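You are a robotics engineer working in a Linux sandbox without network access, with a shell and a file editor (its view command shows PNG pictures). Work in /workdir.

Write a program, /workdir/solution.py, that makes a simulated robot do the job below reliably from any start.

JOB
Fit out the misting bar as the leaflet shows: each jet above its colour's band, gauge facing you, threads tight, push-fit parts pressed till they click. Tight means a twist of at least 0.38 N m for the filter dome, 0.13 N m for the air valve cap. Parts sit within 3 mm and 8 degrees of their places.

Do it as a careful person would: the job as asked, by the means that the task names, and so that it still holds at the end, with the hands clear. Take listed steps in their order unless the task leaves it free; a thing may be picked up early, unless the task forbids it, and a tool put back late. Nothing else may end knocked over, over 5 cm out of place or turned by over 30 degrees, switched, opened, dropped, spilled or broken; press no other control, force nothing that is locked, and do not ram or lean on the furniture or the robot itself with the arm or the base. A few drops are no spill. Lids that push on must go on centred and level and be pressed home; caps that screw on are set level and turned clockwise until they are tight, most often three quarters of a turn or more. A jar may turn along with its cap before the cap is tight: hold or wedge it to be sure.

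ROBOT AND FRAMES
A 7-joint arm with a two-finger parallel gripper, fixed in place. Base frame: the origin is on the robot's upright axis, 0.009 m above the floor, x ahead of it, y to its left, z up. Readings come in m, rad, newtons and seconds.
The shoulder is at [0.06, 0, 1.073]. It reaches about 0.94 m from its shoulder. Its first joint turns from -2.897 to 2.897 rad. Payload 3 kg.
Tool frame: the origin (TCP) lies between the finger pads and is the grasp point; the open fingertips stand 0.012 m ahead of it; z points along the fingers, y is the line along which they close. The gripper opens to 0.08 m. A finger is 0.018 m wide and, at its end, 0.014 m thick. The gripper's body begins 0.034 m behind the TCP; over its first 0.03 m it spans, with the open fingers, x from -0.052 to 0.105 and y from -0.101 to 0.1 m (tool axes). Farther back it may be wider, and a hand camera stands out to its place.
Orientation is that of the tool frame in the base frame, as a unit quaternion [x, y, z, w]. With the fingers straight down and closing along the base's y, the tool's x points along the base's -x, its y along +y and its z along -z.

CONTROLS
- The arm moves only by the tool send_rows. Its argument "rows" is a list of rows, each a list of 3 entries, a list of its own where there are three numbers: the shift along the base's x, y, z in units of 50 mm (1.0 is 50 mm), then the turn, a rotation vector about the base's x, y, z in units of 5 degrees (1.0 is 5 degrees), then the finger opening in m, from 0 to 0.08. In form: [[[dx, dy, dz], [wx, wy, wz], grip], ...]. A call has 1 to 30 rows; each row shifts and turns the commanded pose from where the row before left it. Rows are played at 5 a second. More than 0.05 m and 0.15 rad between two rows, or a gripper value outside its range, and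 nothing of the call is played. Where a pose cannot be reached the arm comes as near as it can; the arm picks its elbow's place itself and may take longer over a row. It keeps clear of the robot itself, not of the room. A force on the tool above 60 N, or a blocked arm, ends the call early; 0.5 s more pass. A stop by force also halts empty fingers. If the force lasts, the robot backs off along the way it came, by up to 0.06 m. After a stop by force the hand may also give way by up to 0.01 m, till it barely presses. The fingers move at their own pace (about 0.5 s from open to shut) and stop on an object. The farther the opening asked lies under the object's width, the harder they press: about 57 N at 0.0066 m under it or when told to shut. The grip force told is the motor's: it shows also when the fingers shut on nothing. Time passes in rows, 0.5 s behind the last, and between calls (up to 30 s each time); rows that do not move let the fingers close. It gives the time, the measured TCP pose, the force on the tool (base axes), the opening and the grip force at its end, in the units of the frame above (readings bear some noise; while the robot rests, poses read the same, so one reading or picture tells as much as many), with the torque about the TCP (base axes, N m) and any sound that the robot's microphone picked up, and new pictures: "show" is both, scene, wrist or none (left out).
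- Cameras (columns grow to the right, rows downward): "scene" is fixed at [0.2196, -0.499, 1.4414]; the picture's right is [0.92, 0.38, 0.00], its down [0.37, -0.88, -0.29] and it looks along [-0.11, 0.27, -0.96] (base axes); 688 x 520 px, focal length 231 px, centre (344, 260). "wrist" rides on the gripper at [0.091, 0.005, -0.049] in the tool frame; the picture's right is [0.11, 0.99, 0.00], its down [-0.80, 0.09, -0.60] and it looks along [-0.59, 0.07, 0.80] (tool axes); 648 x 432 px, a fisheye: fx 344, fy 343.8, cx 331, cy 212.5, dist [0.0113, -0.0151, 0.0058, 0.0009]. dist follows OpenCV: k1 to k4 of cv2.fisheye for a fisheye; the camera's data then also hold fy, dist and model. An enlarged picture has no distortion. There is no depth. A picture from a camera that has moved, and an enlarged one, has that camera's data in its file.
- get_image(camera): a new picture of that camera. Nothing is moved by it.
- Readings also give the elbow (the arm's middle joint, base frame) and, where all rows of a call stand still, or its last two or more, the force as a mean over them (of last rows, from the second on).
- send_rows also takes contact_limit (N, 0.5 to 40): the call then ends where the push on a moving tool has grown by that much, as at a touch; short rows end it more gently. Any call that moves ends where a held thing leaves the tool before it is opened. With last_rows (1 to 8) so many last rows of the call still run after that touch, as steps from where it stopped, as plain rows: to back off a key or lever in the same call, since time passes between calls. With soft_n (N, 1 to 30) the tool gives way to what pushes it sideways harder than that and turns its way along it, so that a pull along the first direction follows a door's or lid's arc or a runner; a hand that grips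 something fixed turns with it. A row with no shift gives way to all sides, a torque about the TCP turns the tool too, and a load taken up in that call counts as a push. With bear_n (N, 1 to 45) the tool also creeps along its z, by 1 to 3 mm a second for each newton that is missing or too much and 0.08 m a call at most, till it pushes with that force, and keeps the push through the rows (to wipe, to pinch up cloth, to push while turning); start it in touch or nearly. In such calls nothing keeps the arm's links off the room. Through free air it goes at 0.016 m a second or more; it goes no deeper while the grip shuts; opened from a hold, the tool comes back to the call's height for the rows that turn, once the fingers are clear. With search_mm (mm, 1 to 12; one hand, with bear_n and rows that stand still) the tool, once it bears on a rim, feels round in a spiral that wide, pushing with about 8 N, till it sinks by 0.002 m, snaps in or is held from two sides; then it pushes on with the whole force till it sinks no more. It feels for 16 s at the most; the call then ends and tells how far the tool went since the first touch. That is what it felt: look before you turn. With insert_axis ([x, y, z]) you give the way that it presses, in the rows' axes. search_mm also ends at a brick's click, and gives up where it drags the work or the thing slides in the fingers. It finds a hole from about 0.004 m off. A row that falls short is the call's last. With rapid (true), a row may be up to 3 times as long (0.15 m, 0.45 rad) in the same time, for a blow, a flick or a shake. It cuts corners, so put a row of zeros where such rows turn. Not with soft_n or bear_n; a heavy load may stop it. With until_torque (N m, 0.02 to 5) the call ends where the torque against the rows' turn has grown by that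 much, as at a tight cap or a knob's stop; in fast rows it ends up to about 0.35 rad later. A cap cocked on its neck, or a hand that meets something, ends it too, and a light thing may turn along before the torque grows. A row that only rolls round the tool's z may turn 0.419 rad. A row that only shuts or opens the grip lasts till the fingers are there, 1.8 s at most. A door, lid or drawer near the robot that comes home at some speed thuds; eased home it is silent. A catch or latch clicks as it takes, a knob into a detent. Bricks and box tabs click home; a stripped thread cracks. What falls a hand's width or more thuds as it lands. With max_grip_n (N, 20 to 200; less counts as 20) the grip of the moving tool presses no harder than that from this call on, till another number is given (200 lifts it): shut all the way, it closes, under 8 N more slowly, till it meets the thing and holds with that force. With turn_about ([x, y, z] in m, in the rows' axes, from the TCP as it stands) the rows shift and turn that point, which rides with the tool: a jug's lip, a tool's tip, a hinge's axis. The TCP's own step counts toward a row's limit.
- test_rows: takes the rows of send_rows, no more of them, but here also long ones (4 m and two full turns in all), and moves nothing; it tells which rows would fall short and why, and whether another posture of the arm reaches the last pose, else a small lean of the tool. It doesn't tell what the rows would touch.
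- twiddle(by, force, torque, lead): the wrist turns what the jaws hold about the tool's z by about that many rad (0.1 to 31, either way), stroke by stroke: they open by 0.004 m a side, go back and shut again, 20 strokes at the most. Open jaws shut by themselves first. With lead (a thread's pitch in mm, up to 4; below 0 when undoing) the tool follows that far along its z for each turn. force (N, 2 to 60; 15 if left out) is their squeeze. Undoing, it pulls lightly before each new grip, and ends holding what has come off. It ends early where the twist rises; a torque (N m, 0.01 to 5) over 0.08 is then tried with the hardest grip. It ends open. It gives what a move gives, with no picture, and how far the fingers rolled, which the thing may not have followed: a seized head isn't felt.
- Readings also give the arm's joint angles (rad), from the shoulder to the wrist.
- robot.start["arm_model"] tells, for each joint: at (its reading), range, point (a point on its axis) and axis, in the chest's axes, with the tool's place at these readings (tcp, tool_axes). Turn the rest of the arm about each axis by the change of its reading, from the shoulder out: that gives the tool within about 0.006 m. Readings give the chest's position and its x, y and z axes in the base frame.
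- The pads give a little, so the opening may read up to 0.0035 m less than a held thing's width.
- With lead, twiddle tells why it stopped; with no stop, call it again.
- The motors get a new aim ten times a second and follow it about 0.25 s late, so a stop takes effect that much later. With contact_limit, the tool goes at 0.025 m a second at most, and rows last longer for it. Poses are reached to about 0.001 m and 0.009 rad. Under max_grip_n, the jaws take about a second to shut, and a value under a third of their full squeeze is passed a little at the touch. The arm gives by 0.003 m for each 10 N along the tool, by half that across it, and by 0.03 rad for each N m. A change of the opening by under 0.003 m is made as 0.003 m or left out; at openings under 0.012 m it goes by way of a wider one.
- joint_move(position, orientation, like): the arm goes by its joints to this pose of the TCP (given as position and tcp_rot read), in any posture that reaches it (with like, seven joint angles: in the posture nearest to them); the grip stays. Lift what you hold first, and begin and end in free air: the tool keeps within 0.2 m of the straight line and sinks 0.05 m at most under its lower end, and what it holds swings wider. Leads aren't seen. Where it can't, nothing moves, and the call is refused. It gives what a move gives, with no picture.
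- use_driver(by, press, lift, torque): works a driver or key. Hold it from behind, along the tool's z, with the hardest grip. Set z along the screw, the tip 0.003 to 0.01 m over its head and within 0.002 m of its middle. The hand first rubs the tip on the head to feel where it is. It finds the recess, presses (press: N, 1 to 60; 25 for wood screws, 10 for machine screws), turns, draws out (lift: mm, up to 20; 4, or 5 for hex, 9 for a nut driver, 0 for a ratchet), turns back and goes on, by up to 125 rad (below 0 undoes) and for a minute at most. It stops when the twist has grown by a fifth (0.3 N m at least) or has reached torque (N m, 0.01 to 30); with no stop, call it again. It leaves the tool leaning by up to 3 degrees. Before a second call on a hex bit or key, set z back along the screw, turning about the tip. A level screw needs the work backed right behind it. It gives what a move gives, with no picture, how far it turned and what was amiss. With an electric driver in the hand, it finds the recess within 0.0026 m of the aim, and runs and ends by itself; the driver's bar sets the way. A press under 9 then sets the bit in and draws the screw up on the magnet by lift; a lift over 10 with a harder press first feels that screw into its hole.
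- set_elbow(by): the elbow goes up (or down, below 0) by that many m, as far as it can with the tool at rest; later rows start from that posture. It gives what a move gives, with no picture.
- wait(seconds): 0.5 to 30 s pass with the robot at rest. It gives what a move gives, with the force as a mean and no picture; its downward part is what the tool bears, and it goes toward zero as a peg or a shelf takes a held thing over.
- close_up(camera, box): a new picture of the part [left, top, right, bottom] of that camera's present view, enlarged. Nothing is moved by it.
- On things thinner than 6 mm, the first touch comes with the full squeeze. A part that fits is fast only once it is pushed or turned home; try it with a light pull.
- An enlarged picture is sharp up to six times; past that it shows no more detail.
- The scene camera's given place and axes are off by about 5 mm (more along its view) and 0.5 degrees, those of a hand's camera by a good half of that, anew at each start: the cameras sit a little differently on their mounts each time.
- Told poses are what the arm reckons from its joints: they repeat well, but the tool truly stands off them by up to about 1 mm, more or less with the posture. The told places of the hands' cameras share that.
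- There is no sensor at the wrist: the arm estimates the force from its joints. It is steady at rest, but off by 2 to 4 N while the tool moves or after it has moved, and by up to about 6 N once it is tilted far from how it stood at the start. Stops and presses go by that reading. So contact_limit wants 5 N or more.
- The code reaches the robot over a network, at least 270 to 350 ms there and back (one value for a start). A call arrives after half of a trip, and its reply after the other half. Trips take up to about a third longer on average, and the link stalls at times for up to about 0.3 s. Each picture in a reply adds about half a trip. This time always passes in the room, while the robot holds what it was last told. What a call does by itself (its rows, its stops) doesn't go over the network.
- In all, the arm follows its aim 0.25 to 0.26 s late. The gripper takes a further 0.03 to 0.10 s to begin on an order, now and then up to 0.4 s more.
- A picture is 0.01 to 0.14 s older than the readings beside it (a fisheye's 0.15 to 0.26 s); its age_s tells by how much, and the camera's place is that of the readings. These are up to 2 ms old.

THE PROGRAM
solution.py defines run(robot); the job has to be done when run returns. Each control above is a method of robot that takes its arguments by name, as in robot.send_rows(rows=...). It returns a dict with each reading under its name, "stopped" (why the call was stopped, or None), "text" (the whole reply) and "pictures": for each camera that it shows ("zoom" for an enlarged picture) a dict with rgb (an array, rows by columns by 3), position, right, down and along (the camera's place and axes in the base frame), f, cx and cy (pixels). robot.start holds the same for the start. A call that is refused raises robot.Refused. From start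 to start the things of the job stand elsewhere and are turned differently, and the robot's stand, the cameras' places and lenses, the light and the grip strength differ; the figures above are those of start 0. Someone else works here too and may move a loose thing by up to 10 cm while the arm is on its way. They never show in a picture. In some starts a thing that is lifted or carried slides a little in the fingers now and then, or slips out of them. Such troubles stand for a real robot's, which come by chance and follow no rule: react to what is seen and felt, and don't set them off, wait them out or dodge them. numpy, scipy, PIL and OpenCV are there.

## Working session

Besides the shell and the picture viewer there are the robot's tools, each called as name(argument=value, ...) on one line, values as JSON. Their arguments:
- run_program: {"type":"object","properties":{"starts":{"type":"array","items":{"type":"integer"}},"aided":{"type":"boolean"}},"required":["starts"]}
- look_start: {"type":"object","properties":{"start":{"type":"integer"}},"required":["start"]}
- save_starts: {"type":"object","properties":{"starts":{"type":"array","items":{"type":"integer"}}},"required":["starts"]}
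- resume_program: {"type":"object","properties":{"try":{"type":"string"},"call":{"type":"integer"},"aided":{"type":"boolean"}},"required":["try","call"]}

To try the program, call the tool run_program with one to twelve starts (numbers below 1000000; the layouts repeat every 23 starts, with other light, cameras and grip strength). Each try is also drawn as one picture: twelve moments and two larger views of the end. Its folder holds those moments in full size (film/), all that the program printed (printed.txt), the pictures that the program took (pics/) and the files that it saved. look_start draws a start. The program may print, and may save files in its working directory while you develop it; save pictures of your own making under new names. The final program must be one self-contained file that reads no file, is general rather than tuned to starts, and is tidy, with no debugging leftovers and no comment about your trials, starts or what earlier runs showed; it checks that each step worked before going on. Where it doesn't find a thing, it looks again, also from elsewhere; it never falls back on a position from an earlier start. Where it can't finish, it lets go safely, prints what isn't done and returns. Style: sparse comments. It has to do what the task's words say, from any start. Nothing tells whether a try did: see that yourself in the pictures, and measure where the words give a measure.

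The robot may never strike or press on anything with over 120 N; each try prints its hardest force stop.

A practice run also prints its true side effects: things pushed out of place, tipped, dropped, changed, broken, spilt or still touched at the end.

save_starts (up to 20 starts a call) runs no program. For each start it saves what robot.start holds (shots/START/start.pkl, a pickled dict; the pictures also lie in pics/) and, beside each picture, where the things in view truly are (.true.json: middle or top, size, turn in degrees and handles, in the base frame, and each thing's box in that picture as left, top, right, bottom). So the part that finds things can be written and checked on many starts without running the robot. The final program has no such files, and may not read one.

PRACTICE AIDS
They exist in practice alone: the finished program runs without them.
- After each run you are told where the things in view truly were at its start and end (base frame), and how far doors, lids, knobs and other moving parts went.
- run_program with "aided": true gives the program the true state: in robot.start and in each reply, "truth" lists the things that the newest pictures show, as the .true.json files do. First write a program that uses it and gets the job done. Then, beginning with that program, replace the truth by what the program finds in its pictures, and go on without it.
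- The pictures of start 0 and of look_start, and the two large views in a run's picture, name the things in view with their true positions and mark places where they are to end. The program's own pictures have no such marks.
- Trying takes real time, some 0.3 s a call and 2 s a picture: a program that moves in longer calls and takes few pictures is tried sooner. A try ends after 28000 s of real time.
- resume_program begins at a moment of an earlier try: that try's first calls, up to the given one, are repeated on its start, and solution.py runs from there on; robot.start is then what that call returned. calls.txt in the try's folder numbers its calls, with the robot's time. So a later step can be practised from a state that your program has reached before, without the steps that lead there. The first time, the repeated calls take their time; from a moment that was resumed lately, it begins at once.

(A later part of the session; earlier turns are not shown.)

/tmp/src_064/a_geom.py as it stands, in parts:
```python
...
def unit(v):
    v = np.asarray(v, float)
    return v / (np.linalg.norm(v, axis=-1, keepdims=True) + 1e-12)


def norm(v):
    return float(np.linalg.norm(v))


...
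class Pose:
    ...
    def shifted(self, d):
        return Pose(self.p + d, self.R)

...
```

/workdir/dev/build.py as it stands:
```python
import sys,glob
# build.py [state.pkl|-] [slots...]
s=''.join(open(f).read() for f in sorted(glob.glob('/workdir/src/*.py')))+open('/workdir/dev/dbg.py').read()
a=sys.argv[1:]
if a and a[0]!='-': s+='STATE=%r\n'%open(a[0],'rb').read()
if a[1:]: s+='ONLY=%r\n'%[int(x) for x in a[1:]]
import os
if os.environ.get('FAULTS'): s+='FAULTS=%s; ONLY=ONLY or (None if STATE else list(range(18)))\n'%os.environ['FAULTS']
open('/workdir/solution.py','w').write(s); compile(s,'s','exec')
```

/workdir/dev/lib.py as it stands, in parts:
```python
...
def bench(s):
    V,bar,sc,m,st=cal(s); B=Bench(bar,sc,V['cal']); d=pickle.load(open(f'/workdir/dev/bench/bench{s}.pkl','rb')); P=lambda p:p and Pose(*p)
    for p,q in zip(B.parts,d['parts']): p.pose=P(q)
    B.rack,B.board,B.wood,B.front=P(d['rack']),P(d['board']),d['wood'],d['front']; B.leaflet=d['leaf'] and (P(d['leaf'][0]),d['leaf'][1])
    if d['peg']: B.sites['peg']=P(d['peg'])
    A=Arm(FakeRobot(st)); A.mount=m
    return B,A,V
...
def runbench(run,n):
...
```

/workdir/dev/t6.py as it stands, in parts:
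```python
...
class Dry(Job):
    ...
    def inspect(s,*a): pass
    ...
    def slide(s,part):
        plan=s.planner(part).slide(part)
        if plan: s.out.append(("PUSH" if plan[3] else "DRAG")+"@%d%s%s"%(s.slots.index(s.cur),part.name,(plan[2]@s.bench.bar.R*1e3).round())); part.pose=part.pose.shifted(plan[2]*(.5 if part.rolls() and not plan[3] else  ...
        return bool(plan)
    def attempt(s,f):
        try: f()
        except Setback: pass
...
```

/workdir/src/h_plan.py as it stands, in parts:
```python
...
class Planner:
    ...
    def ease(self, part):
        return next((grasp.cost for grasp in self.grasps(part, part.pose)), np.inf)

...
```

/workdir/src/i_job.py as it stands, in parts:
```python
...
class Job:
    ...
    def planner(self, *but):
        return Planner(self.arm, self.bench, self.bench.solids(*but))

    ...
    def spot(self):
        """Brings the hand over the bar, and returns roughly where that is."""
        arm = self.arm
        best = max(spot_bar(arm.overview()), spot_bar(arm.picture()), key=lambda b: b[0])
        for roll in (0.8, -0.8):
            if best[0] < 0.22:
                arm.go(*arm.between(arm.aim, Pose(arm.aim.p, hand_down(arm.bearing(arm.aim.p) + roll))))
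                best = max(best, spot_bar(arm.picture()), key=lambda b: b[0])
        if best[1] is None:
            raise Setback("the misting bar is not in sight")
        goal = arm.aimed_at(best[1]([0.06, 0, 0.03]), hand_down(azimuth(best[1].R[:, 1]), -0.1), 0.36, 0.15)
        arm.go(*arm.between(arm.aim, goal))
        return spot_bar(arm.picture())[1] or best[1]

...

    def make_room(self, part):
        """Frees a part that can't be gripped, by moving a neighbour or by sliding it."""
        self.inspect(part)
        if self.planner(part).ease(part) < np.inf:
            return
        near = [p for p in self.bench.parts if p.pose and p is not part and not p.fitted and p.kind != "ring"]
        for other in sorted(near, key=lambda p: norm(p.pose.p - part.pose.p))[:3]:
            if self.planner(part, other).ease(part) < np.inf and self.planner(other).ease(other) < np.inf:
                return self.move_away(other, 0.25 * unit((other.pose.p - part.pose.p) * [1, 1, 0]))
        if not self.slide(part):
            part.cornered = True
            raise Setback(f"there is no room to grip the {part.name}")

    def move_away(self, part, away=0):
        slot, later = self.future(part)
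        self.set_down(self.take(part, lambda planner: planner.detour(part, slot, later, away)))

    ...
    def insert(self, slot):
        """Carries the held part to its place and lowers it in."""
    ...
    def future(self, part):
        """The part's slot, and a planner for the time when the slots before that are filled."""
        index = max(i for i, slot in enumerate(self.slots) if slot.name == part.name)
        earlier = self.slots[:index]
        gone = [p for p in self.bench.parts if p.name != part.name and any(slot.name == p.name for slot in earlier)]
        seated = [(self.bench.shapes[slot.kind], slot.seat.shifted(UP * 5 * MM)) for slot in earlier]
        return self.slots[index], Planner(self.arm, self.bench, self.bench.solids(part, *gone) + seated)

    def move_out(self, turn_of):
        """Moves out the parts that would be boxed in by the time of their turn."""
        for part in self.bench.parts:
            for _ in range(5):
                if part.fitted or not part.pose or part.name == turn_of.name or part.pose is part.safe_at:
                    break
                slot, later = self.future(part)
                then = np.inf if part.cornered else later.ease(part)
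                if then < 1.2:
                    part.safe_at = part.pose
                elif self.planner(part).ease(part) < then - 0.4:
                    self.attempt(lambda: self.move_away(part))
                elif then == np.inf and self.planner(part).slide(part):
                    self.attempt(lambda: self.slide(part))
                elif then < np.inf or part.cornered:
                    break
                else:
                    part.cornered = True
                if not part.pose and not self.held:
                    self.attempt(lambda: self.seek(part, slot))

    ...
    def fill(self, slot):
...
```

View /tmp/a.png

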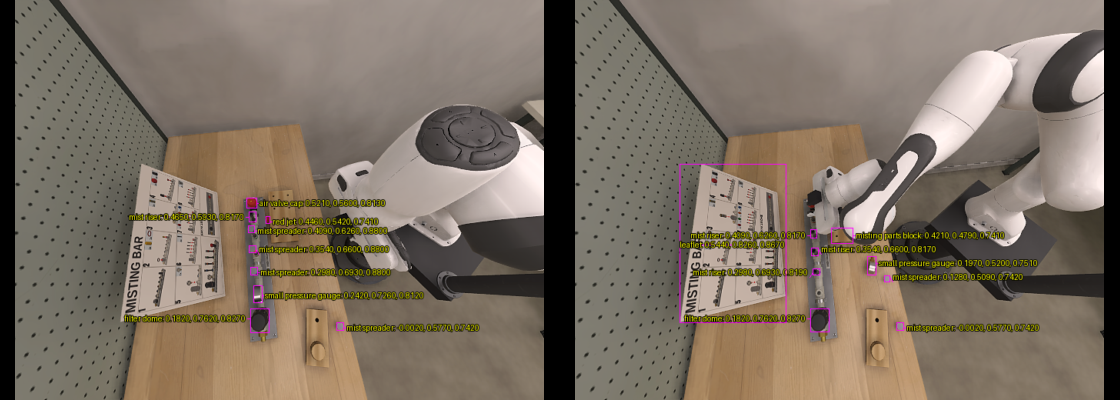

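```bash
cd /workdir; python dev/build.py runs/064_start284/s352.pkl 11
```

```text
(no output)
```

resume_program(try="064_start284", call=352)

```text
start 284: the program ran to its end; ended at 1131 s after 70 calls; force stops 0; side effects: none; picture: runs/067_start284/film.png
truly, at the start (base frame, m): seal ring middle [0.16, 0.625, 0.775], turned -16.0 degrees; valve float middle [0.689, 0.355, 0.765], turned 167.0 degrees; mesh cartridge middle [0.042, 0.765, 0.778], turned -174.0 degrees; filter dome middle [0.303, 0.504, 0.773], turned 91.0 degrees; air valve cap middle [0.667, 0.159, 0.759], turned -104.0 degrees; small pressure gauge middle [0.171, 0.466, 0.758], turned 57.0 degrees; mist riser middle [0.427, 0.41, 0.793], turned -148.0 degrees; mist riser middle [0.485, 0.384, 0.793], turned -70.0 degrees; mist riser middle [0.544, 0.358, 0.793], turned -75.0 degrees; mist riser middle [0.603, 0.332, 0.793], turned -165.0 degrees; blue jet middle [0.712, 0.319, 0.755], turned 40.0 degrees; orange jet middle [0.454, 0.267, 0.755], turned 149.0 degrees; green jet middle [0.518, 0.456, 0.755], turned 9.0 degrees; red jet middle [0.734, 0.563, 0.755], turned 122.0 degrees; mist spreader middle [0.34, 0.593, 0.756], turned -5.0 degrees; mist spreader middle [0.152, 0.776, 0.756], turned 60.0 degrees
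truly, at the end (base frame, m): seal ring middle [0.305, 0.713, 0.81], turned -11.0 degrees; filter dome middle [0.305, 0.713, 0.847], turned -161.0 degrees; air valve cap middle [0.639, 0.454, 0.832], turned 140.0 degrees; small pressure gauge middle [0.364, 0.667, 0.83], turned -38.0 degrees; mist riser middle [0.419, 0.625, 0.836], turned -141.0 degrees; mist riser middle [0.474, 0.582, 0.836], turned -48.0 degrees; mist riser middle [0.529, 0.54, 0.836], turned -67.0 degrees; mist riser middle [0.584, 0.497, 0.836], turned -158.0 degrees; blue jet middle [0.419, 0.625, 0.886], turned -147.0 degrees; orange jet middle [0.474, 0.582, 0.886], turned -108.0 degrees; red jet middle [0.671, 0.268, 0.755], turned 61.0 degrees; mist spreader middle [0.34, 0.593, 0.756], turned -5.0 degrees; mist spreader middle [0.152, 0.776, 0.756], turned 60.0 degrees; mist spreader middle [0.363, 0.439, 0.756], turned 78.0 degrees; mist spreader middle [0.41, 0.558, 0.756], turned -163.0 degrees; leaflet middle [0.575, 0.841, 0.879], turned -51.0 degrees
there is no room to grip the orange jet
```

```bash
cd /workdir; grep "sight\|==\|contact_limit': 20\|seat" runs/067_start284/log.txt | cut -c1-140; python dev/build.py - 0; python -c "print([(s,s%23) for s in range(299,400) if s%23 in (7,13,22)])"
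```

```text
== #1 slot 11 orange jet [174.9 -29.   16. ] tilt 90.4 az 3
 sight#3 orange jet 0.96 [175.  -29.4  16.5] tilt 90.2 az 3 moved [ 0.1 -0.4  0.5]
 sight#5 orange jet 0.96 [174.9 -29.6  16.5] tilt 90.2 az 3 moved [-0.1 -0.2  0. ]
  #8 send 8 {'contact_limit': 20} t897 [172.2 -33.9 208.7] F [-0. -0.  2.] w80.0 g0.1   
== #8 slot 11 orange jet [174.9 -29.6  16.5] tilt 90.2 az 3
 sight#10 orange jet 0.96 [174.8 -28.9  16.1] tilt 90.3 az 3 moved [-0.1  0.7 -0.4]
 sight#12 orange jet 0.96 [174.8 -29.   15.9] tilt 90.3 az 3 moved [ 0.  -0.1 -0.2]
  #17 send 4 {'contact_limit': 20} t954 [154.6 -66.2  46. ] F [-0.  1.  8.] w80.0 g0.0   
 sight#22 orange jet 0.97 [174.8 -31.7  16.2] tilt 90.1 az 3 moved [-0.6  0.9  0.3]
== #22 slot 11 orange jet [174.8 -31.7  16.2] tilt 90.1 az 3
 sight#24 orange jet 0.97 [174.7 -31.8  16.3] tilt 90.1 az 3 moved [-0.1 -0.1  0.1]
 sight#26 orange jet 0.97 [174.7 -31.8  16.4] tilt 90.1 az 3 moved [0.  0.  0.1]
  #31 send 4 {'contact_limit': 20} t1024 [154.2 -69.2  46.3] F [-2.  1.  9.] w80.0 g0.1   
 sight#36 orange jet 0.97 [175.3 -34.9  15.9] tilt 90.3 az 2 moved [ 0.1  0.6 -0.5]
== #36 slot 11 orange jet [175.3 -34.9  15.9] tilt 90.3 az 2
 sight#38 orange jet 0.96 [174.8 -35.7  16.9] tilt 90.1 az 2 moved [-0.5 -0.8  1. ]
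== #48 slot 11 orange jet [  22.8 -121.4    9.1] tilt 90.0 az -118
 sight#51 orange jet 0.99 [  25.7 -123.1    8.8] tilt 89.8 az -119 moved [ 2.9 -1.7 -0.3]
 seat#70 orange jet 0.98 [ 69.2   0.  122.5] tilt 0.4 az -39 moved [-0.3  0.  -0.4]
[(306, 7), (312, 13), (321, 22), (329, 7), (335, 13), (344, 22), (352, 7), (358, 13), (367, 22), (375, 7), (381, 13), (390, 22), (398, 7)]
```

run_program(starts=[283,289,174,168])

```text
start 283: the program ran to its end; ended at 173 s after 71 calls; force stops 0; side effects: none; picture: runs/068_start283/film.png
truly, at the start (base frame, m): seal ring middle [-0.003, 0.679, 0.76], turned -57.0 degrees; valve float middle [0.233, 0.578, 0.751], turned -162.0 degrees; mesh cartridge middle [0.057, 0.758, 0.763], turned 35.0 degrees; filter dome middle [0.206, 0.485, 0.758], turned 119.0 degrees; air valve cap middle [0.514, 0.323, 0.745], turned 36.0 degrees; small pressure gauge middle [0.24, 0.661, 0.748], turned -33.0 degrees; mist riser middle [0.365, 0.556, 0.777], turned 63.0 degrees; mist riser middle [0.414, 0.523, 0.777], turned -44.0 degrees; mist riser middle [0.464, 0.489, 0.777], turned -176.0 degrees; mist riser middle [0.514, 0.456, 0.777], turned 96.0 degrees; blue jet middle [0.4, 0.368, 0.741], turned 83.0 degrees; orange jet middle [0.439, 0.383, 0.741], turned 123.0 degrees; green jet middle [0.542, 0.51, 0.749], turned -102.0 degrees; red jet middle [0.444, 0.569, 0.749], turned 115.0 degrees; mist spreader middle [0.607, 0.426, 0.742], turned 85.0 degrees; mist spreader middle [0.292, 0.405, 0.742], turned -153.0 degrees
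truly, at the end (base frame, m): seal ring middle [-0.003, 0.679, 0.76], turned -57.0 degrees; valve float middle [0.52, 0.56, 0.803], turned 167.0 degrees; mesh cartridge middle [0.057, 0.758, 0.763], turned 35.0 degrees; filter dome middle [0.206, 0.485, 0.758], turned 119.0 degrees; air valve cap middle [0.514, 0.323, 0.745], turned 36.0 degrees; small pressure gauge middle [0.24, 0.661, 0.748], turned -33.0 degrees; mist riser middle [0.365, 0.556, 0.777], turned 63.0 degrees; mist riser middle [0.414, 0.523, 0.777], turned -44.0 degrees; mist riser middle [0.464, 0.489, 0.777], turned -176.0 degrees; mist riser middle [0.514, 0.456, 0.777], turned 96.0 degrees; blue jet middle [0.4, 0.368, 0.741], turned 83.0 degrees; orange jet middle [0.439, 0.383, 0.741], turned 123.0 degrees; green jet middle [0.542, 0.51, 0.749], turned -102.0 degrees; red jet middle [0.165, 0.587, 0.742], turned -179.0 degrees; mist spreader middle [0.607, 0.426, 0.742], turned 85.0 degrees; mist spreader middle [0.292, 0.405, 0.742], turned -153.0 degrees

start 289: the program ran to its end; ended at 235 s after 95 calls; force stops 0; side effects: none; picture: runs/068_start289/film.png
truly, at the start (base frame, m): seal ring middle [0.264, 0.505, 0.773], turned 107.0 degrees; valve float middle [0.757, 0.007, 0.764], turned 123.0 degrees; mesh cartridge middle [0.44, 0.4, 0.776], turned -144.0 degrees; filter dome middle [0.358, 0.571, 0.771], turned -87.0 degrees; air valve cap middle [0.733, 0.098, 0.759], turned -41.0 degrees; small pressure gauge middle [0.304, 0.657, 0.757], turned -59.0 degrees; mist riser middle [0.486, 0.252, 0.79], turned 15.0 degrees; mist riser middle [0.534, 0.218, 0.79], turned -27.0 degrees; mist riser middle [0.582, 0.183, 0.79], turned -144.0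 degrees; mist riser middle [0.63, 0.149, 0.79], turned -15.0 degrees; blue jet middle [0.589, 0.391, 0.763], turned -95.0 degrees; orange jet middle [0.336, 0.379, 0.755], turned -31.0 degrees; green jet middle [0.408, 0.233, 0.755], turned -3.0 degrees; red jet middle [0.452, 0.463, 0.755], turned 146.0 degrees; mist spreader middle [0.568, 0.283, 0.756], turned 76.0 degrees; mist spreader middle [0.715, 0.314, 0.764], turned -109.0 degrees
truly, at the end (base frame, m): seal ring middle [0.264, 0.505, 0.773], turned 107.0 degrees; valve float middle [0.696, 0.275, 0.815], turned 143.0 degrees; mesh cartridge middle [0.44, 0.4, 0.776], turned -144.0 degrees; filter dome middle [0.358, 0.571, 0.771], turned -87.0 degrees; air valve cap middle [0.733, 0.098, 0.759], turned -41.0 degrees; small pressure gauge middle [0.304, 0.657, 0.757], turned -59.0 degrees; mist riser middle [0.486, 0.252, 0.79], turned 15.0 degrees; mist riser middle [0.534, 0.218, 0.79], turned -27.0 degrees; mist riser middle [0.582, 0.183, 0.79], turned -144.0 degrees; mist riser middle [0.63, 0.149, 0.79], turned -15.0 degrees; blue jet middle [0.386, 0.478, 0.755], turned 25.0 degrees; orange jet middle [0.336, 0.379, 0.755], turned -31.0 degrees; green jet middle [0.408, 0.233, 0.755], turned -3.0 degrees; red jet middle [0.452, 0.463, 0.755], turned 146.0 degrees; mist spreader middle [0.568, 0.283, 0.756], turned 76.0 degrees; mist spreader middle [0.727, 0.167, 0.756], turned 161.0 degrees

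start 174: the program ran to its end; ended at 208 s after 82 calls; force stops 0; side effects: none; picture: runs/068_start174/film.png
truly, at the start (base frame, m): seal ring middle [0.264, 0.505, 0.773], turned 107.0 degrees; valve float middle [0.757, 0.006, 0.764], turned 123.0 degrees; mesh cartridge middle [0.44, 0.4, 0.776], turned -144.0 degrees; filter dome middle [0.358, 0.571, 0.771], turned -87.0 degrees; air valve cap middle [0.733, 0.098, 0.759], turned -41.0 degrees; small pressure gauge middle [0.304, 0.657, 0.757], turned -59.0 degrees; mist riser middle [0.487, 0.252, 0.79], turned 15.0 degrees; mist riser middle [0.534, 0.218, 0.79], turned -28.0 degrees; mist riser middle [0.582, 0.183, 0.79], turned -144.0 degrees; mist riser middle [0.63, 0.149, 0.79], turned -16.0 degrees; blue jet middle [0.589, 0.391, 0.763], turned -95.0 degrees; orange jet middle [0.336, 0.379, 0.755], turned -31.0 degrees; green jet middle [0.408, 0.233, 0.755], turned -3.0 degrees; red jet middle [0.452, 0.463, 0.755], turned 146.0 degrees; mist spreader middle [0.568, 0.283, 0.756], turned 76.0 degrees; mist spreader middle [0.715, 0.314, 0.764], turned -109.0 degrees
truly, at the end (base frame, m): seal ring middle [0.264, 0.505, 0.773], turned 107.0 degrees; valve float middle [0.697, 0.275, 0.815], turned 143.0 degrees; mesh cartridge middle [0.44, 0.4, 0.776], turned -144.0 degrees; filter dome middle [0.358, 0.571, 0.771], turned -87.0 degrees; air valve cap middle [0.733, 0.098, 0.759], turned -41.0 degrees; small pressure gauge middle [0.304, 0.657, 0.757], turned -59.0 degrees; mist riser middle [0.487, 0.252, 0.79], turned 15.0 degrees; mist riser middle [0.534, 0.218, 0.79], turned -28.0 degrees; mist riser middle [0.582, 0.183, 0.79], turned -144.0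 degrees; mist riser middle [0.63, 0.149, 0.79], turned -16.0 degrees; blue jet middle [0.58, 0.39, 0.763], turned -179.0 degrees; orange jet middle [0.336, 0.379, 0.755], turned -31.0 degrees; green jet middle [0.408, 0.233, 0.755], turned -3.0 degrees; red jet middle [0.452, 0.463, 0.755], turned 146.0 degrees; mist spreader middle [0.568, 0.283, 0.756], turned 76.0 degrees; mist spreader middle [0.731, 0.171, 0.756], turned 161.0 degrees

start 168: the program ran to its end; ended at 205 s after 85 calls; force stops 0; side effects: none; picture: runs/068_start168/film.png
truly, at the start (base frame, m): seal ring middle [-0.002, 0.678, 0.76], turned -56.0 degrees; valve float middle [0.233, 0.578, 0.751], turned -162.0 degrees; mesh cartridge middle [0.057, 0.758, 0.763], turned 35.0 degrees; filter dome middle [0.206, 0.486, 0.758], turned 119.0 degrees; air valve cap middle [0.514, 0.323, 0.745], turned 36.0 degrees; small pressure gauge middle [0.24, 0.661, 0.748], turned -33.0 degrees; mist riser middle [0.365, 0.556, 0.777], turned 63.0 degrees; mist riser middle [0.414, 0.523, 0.777], turned -44.0 degrees; mist riser middle [0.464, 0.489, 0.777], turned -176.0 degrees; mist riser middle [0.514, 0.456, 0.777], turned 96.0 degrees; blue jet middle [0.4, 0.368, 0.741], turned 83.0 degrees; orange jet middle [0.439, 0.383, 0.741], turned 123.0 degrees; green jet middle [0.542, 0.51, 0.749], turned -102.0 degrees; red jet middle [0.444, 0.569, 0.749], turned 115.0 degrees; mist spreader middle [0.607, 0.425, 0.742], turned 85.0 degrees; mist spreader middle [0.292, 0.405, 0.742], turned -153.0 degrees
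truly, at the end (base frame, m): seal ring middle [-0.002, 0.678, 0.76], turned -56.0 degrees; valve float middle [0.521, 0.56, 0.803], turned 167.0 degrees; mesh cartridge middle [0.057, 0.758, 0.763], turned 35.0 degrees; filter dome middle [0.206, 0.486, 0.758], turned 119.0 degrees; air valve cap middle [0.514, 0.323, 0.745], turned 36.0 degrees; small pressure gauge middle [0.24, 0.661, 0.748], turned -33.0 degrees; mist riser middle [0.365, 0.556, 0.777], turned 63.0 degrees; mist riser middle [0.414, 0.523, 0.777], turned -44.0 degrees; mist riser middle [0.464, 0.489, 0.777], turned -176.0 degrees; mist riser middle [0.514, 0.456, 0.777], turned 96.0 degrees; blue jet middle [0.4, 0.368, 0.741], turned 83.0 degrees; orange jet middle [0.439, 0.383, 0.741], turned 123.0 degrees; green jet middle [0.542, 0.51, 0.749], turned -102.0 degrees; red jet middle [0.165, 0.591, 0.741], turned -132.0 degrees; mist spreader middle [0.607, 0.425, 0.742], turned 85.0 degrees; mist spreader middle [0.292, 0.405, 0.742], turned -153.0 degrees
```

```bash
cd /workdir; for s in 283 289 174 168; do echo $s; grep "sight.*jet\|SETB\|contact_limit': 20" runs/068_start$s/log.txt | cut -c1-120; done; ls runs/068_start174/s*.pkl
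```

```text
283
 sight#35 red jet 0.98 [175.7 -22.4  15.4] tilt 89.8 az -35 moved [ 0.5  0.  -0.3]
  #40 send 4 {'contact_limit': 20} t103 [184.5 -40.4  36.4] F [ 1. -0.  8.] w0.0 g26.2   
 sight#45 red jet 0.99 [173.  -26.5  15.7] tilt 89.8 az -35 moved [-0.9 -1.5  0.3]
 sight#47 red jet 0.93 [172.9 -25.9  15.6] tilt 90.1 az -35 moved [-0.1  0.6 -0.1]
289
 sight#47 blue jet 0.97 [111.2 -32.   15.6] tilt 90.2 az 141 moved [0.9 0.  0.6]
  #52 send 4 {'contact_limit': 20} t123 [ 95.1 -34.8  35.5] F [2. 2. 9.] w0.0 g36.0   
 sight#56 blue jet 0.98 [110.3 -33.2  15.6] tilt 90.2 az 141 moved [1.6 1.5 0. ]
 sight#58 blue jet 0.98 [110.4 -33.2  15.7] tilt 90.2 az 141 moved [0.1 0.  0.1]
  #63 send 6 {'contact_limit': 20} t157 [ 94.2 -36.6  36.9] F [-2.  2.  8.] w0.0 g36.5   
 sight#67 blue jet 0.95 [107.7 -38.1  15.2] tilt 90.3 az 144 moved [-0.8 -0.4 -0.5]
 sight#69 blue jet 0.97 [107.8 -38.   15.6] tilt 90.0 az 144 moved [0.1 0.1 0.4]
174
 sight#47 blue jet 0.98 [110.9 -31.8  15.4] tilt 90.3 az 141 moved [0.4 0.3 0.8]
  #52 send 4 {'contact_limit': 20} t131 [ 95.6 -33.7  35.9] F [1. 2. 7.] w0.0 g25.9   
 sight#56 blue jet 0.97 [109.7 -33.3  15.5] tilt 90.2 az 141 moved [0.9 0.8 0.1]
 sight#58 blue jet 0.96 [109.6 -33.2  15.8] tilt 90.3 az 141 moved [-0.1  0.1  0.3]
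  #64 send 6 {'contact_limit': 20} t165 [ 92.4 -36.5  37. ] F [-4.  4. 11.] w0.0 g26.6   
 sight#68 blue jet 0.97 [107.  -38.2  15.4] tilt 90.2 az 146 moved [-0.2 -0.5 -0.4]
168
 sight#35 red jet 0.98 [176.  -22.3  15.3] tilt 89.5 az -35 moved [ 0.2  0.3 -0.6]
  #40 send 4 {'contact_limit': 20} t102 [185.2 -38.9  37. ] F [ 2. -1.  8.] w0.0 g23.2   
 sight#45 red jet 0.99 [174.7 -24.   15.6] tilt 89.7 az -35 moved [0.3 0.2 0.3]
 sight#47 red jet 0.99 [174.8 -24.   15.9] tilt 89.8 az -35 moved [0.1 0.  0.3]
  #53 send 4 {'contact_limit': 20} t132 [183.3 -41.4  37. ] F [ 0. -1. 10.] w0.0 g30.0   
 sight#58 red jet 0.98 [173.  -26.9  15.5] tilt 89.7 az -35 moved [ 0.2 -0.6 -0.4]
 sight#60 red jet 0.98 [173.1 -26.9  15.5] tilt 89.6 az -35 moved [0.1 0.  0. ]
runs/068_start174/s068.pkl
```

```bash
cd /workdir/dev; cat > /tmp/q.py <<'E'
import sys; sys.path.insert(0,'/workdir/dev')
from t6 import *
B,A=runbench('068_start174',68); J=Dry(A,B); part=[p for p in B.parts if p.name=='blue jet'][0]
slot,later=J.future(part); print('then',later.ease(part),'now',J.planner(part).ease(part))
for d in ([0,.001,0],[0,-.001,0],[0,-.003,0]):
    p0=part.pose; part.pose=p0.shifted(B.bar.R@d); print(d,later.ease(part),J.planner(part).ease(part)); part.pose=p0
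for slot in J.slots: J.cur=slot; J.fill(slot)
print(J.out)
E
python /tmp/q.py
```

```text
then 3.279249531576951 now 3.081777472577796
[0, 0.001, 0] 3.2792274128956462 3.2792274128956462
[0, -0.001, 0] 3.184167366079246 2.081789849063322
[0, -0.003, 0] 3.184202087446906 2.081814715990906
['jet:D3.3']
```

```bash
cd /workdir; cat > /tmp/e.py <<'E'
import sys; sys.path.insert(0,'/workdir/dev'); from ed import sub
sub('i_job.py',
("""        arm = self.arm
        self.inspect(part)
        plan = self.planner(part).slide(part)
""","""        arm, plan = self.arm, self.planner(part).slide(part)
"""),
(("    def make_room(self, part):","        if not self.slide(part):"),'''    def in_the_way(self, part):
        """A loose neighbour that has to go before the part can be gripped, or None."""
        near = [p for p in self.bench.parts if p.pose and p is not part and not p.fitted and p.kind != "ring"]
        near = [p for p in sorted(near, key=lambda p: norm(p.pose.p - part.pose.p))[:4] if self.planner(p).ease(p) < np.inf]
        groups = [[p] for p in near[:3]] + [near] * (part.cornered and len(near) > 1)
        return next((group[0] for group in groups if self.planner(part, *group).ease(part) < np.inf), None)

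    def make_room(self, part):
        """Frees a part that can't be gripped, by moving a neighbour or by sliding it."""
        self.inspect(part)
        if self.planner(part).ease(part) < np.inf:
            return
        if other := self.in_the_way(part):
            return self.move_away(other, 0.25 * unit((other.pose.p - part.pose.p) * [1, 1, 0]))
'''),
(("                elif self.planner(part).ease(part) < then - 0.4:","                else:\n                    part.cornered = True"),
'''                elif self.planner(part).ease(part) < then + (0.05 if then > 2.5 else -0.4):
                    self.attempt(lambda: self.move_away(part))
                elif then == np.inf and (self.planner(part).slide(part) or (part.cornered and self.in_the_way(part))):
                    self.attempt(lambda: self.make_room(part))
                elif then < np.inf or part.cornered:
                    break
'''))
E
python /tmp/e.py; cd dev; time python t6.py 2>&1 | sort -n
```

```text
0 18s @0jet:D1.3 @0jet:D3.5
1 20s gau:D2.5 jet:D1.1
2 44s DRAG@0spreader[ -3. -13.   0.] @0spr:D0.8 jet:D1.2 jet:D1.9
3 26s @0spr:D0.0 jet:D1.6
4 18s @0jet:D1.4
5 18s @0jet:D2.0 @6spr:D0.8
6 18s @0jet:D3.0
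7 64s DRAG@0red jet[-5. -7.  0.] @0jet:D4.1 jet:D1.6 jet:D2.3
8 31s @0jet:D2.7 jet:D1.5
9 15s jet:3.4 jet:3.0
10 14s @0jet:D2.5
11 19s @0spr:D0.4
12 14s dom:2.6
13 39s @0spr:D0.6 DRAG@0blue jet[-5. -6.  0.] DRAG@0blue jet[-5. -6.  0.] @0jet:D4.8
14 22s @0jet:D1.7 dom:2.6 jet:2.7 jet:2.9
15 35s @0cap:D1.6 @0spr:D0.5 @0jet:D3.0 jet:D1.6
16 24s 
17 33s @0dom:D0.7 @0gau:D1.9 @0jet:D2.9 jet:D1.4
18 17s gau:D2.0 jet:2.8
19 19s dom:D1.1 jet:2.8
20 40s jet:D1.3 jet:D1.7
21 30s DRAG@0spreader[-32. -32.   0.] @0jet:D3.0 dom:D1.4 gau:D1.1 jet:3.0 jet:D1.1
22 63s PUSH@0blue jet[-47.   7.   0.] @9jet:D2.7 jet:D1.5 jet:D2.4
real	5m50.092s
user	10m38.566s
sys	0m6.849s
```

```bash
cd /workdir; python dev/build.py -
```

```text
(no output)
```

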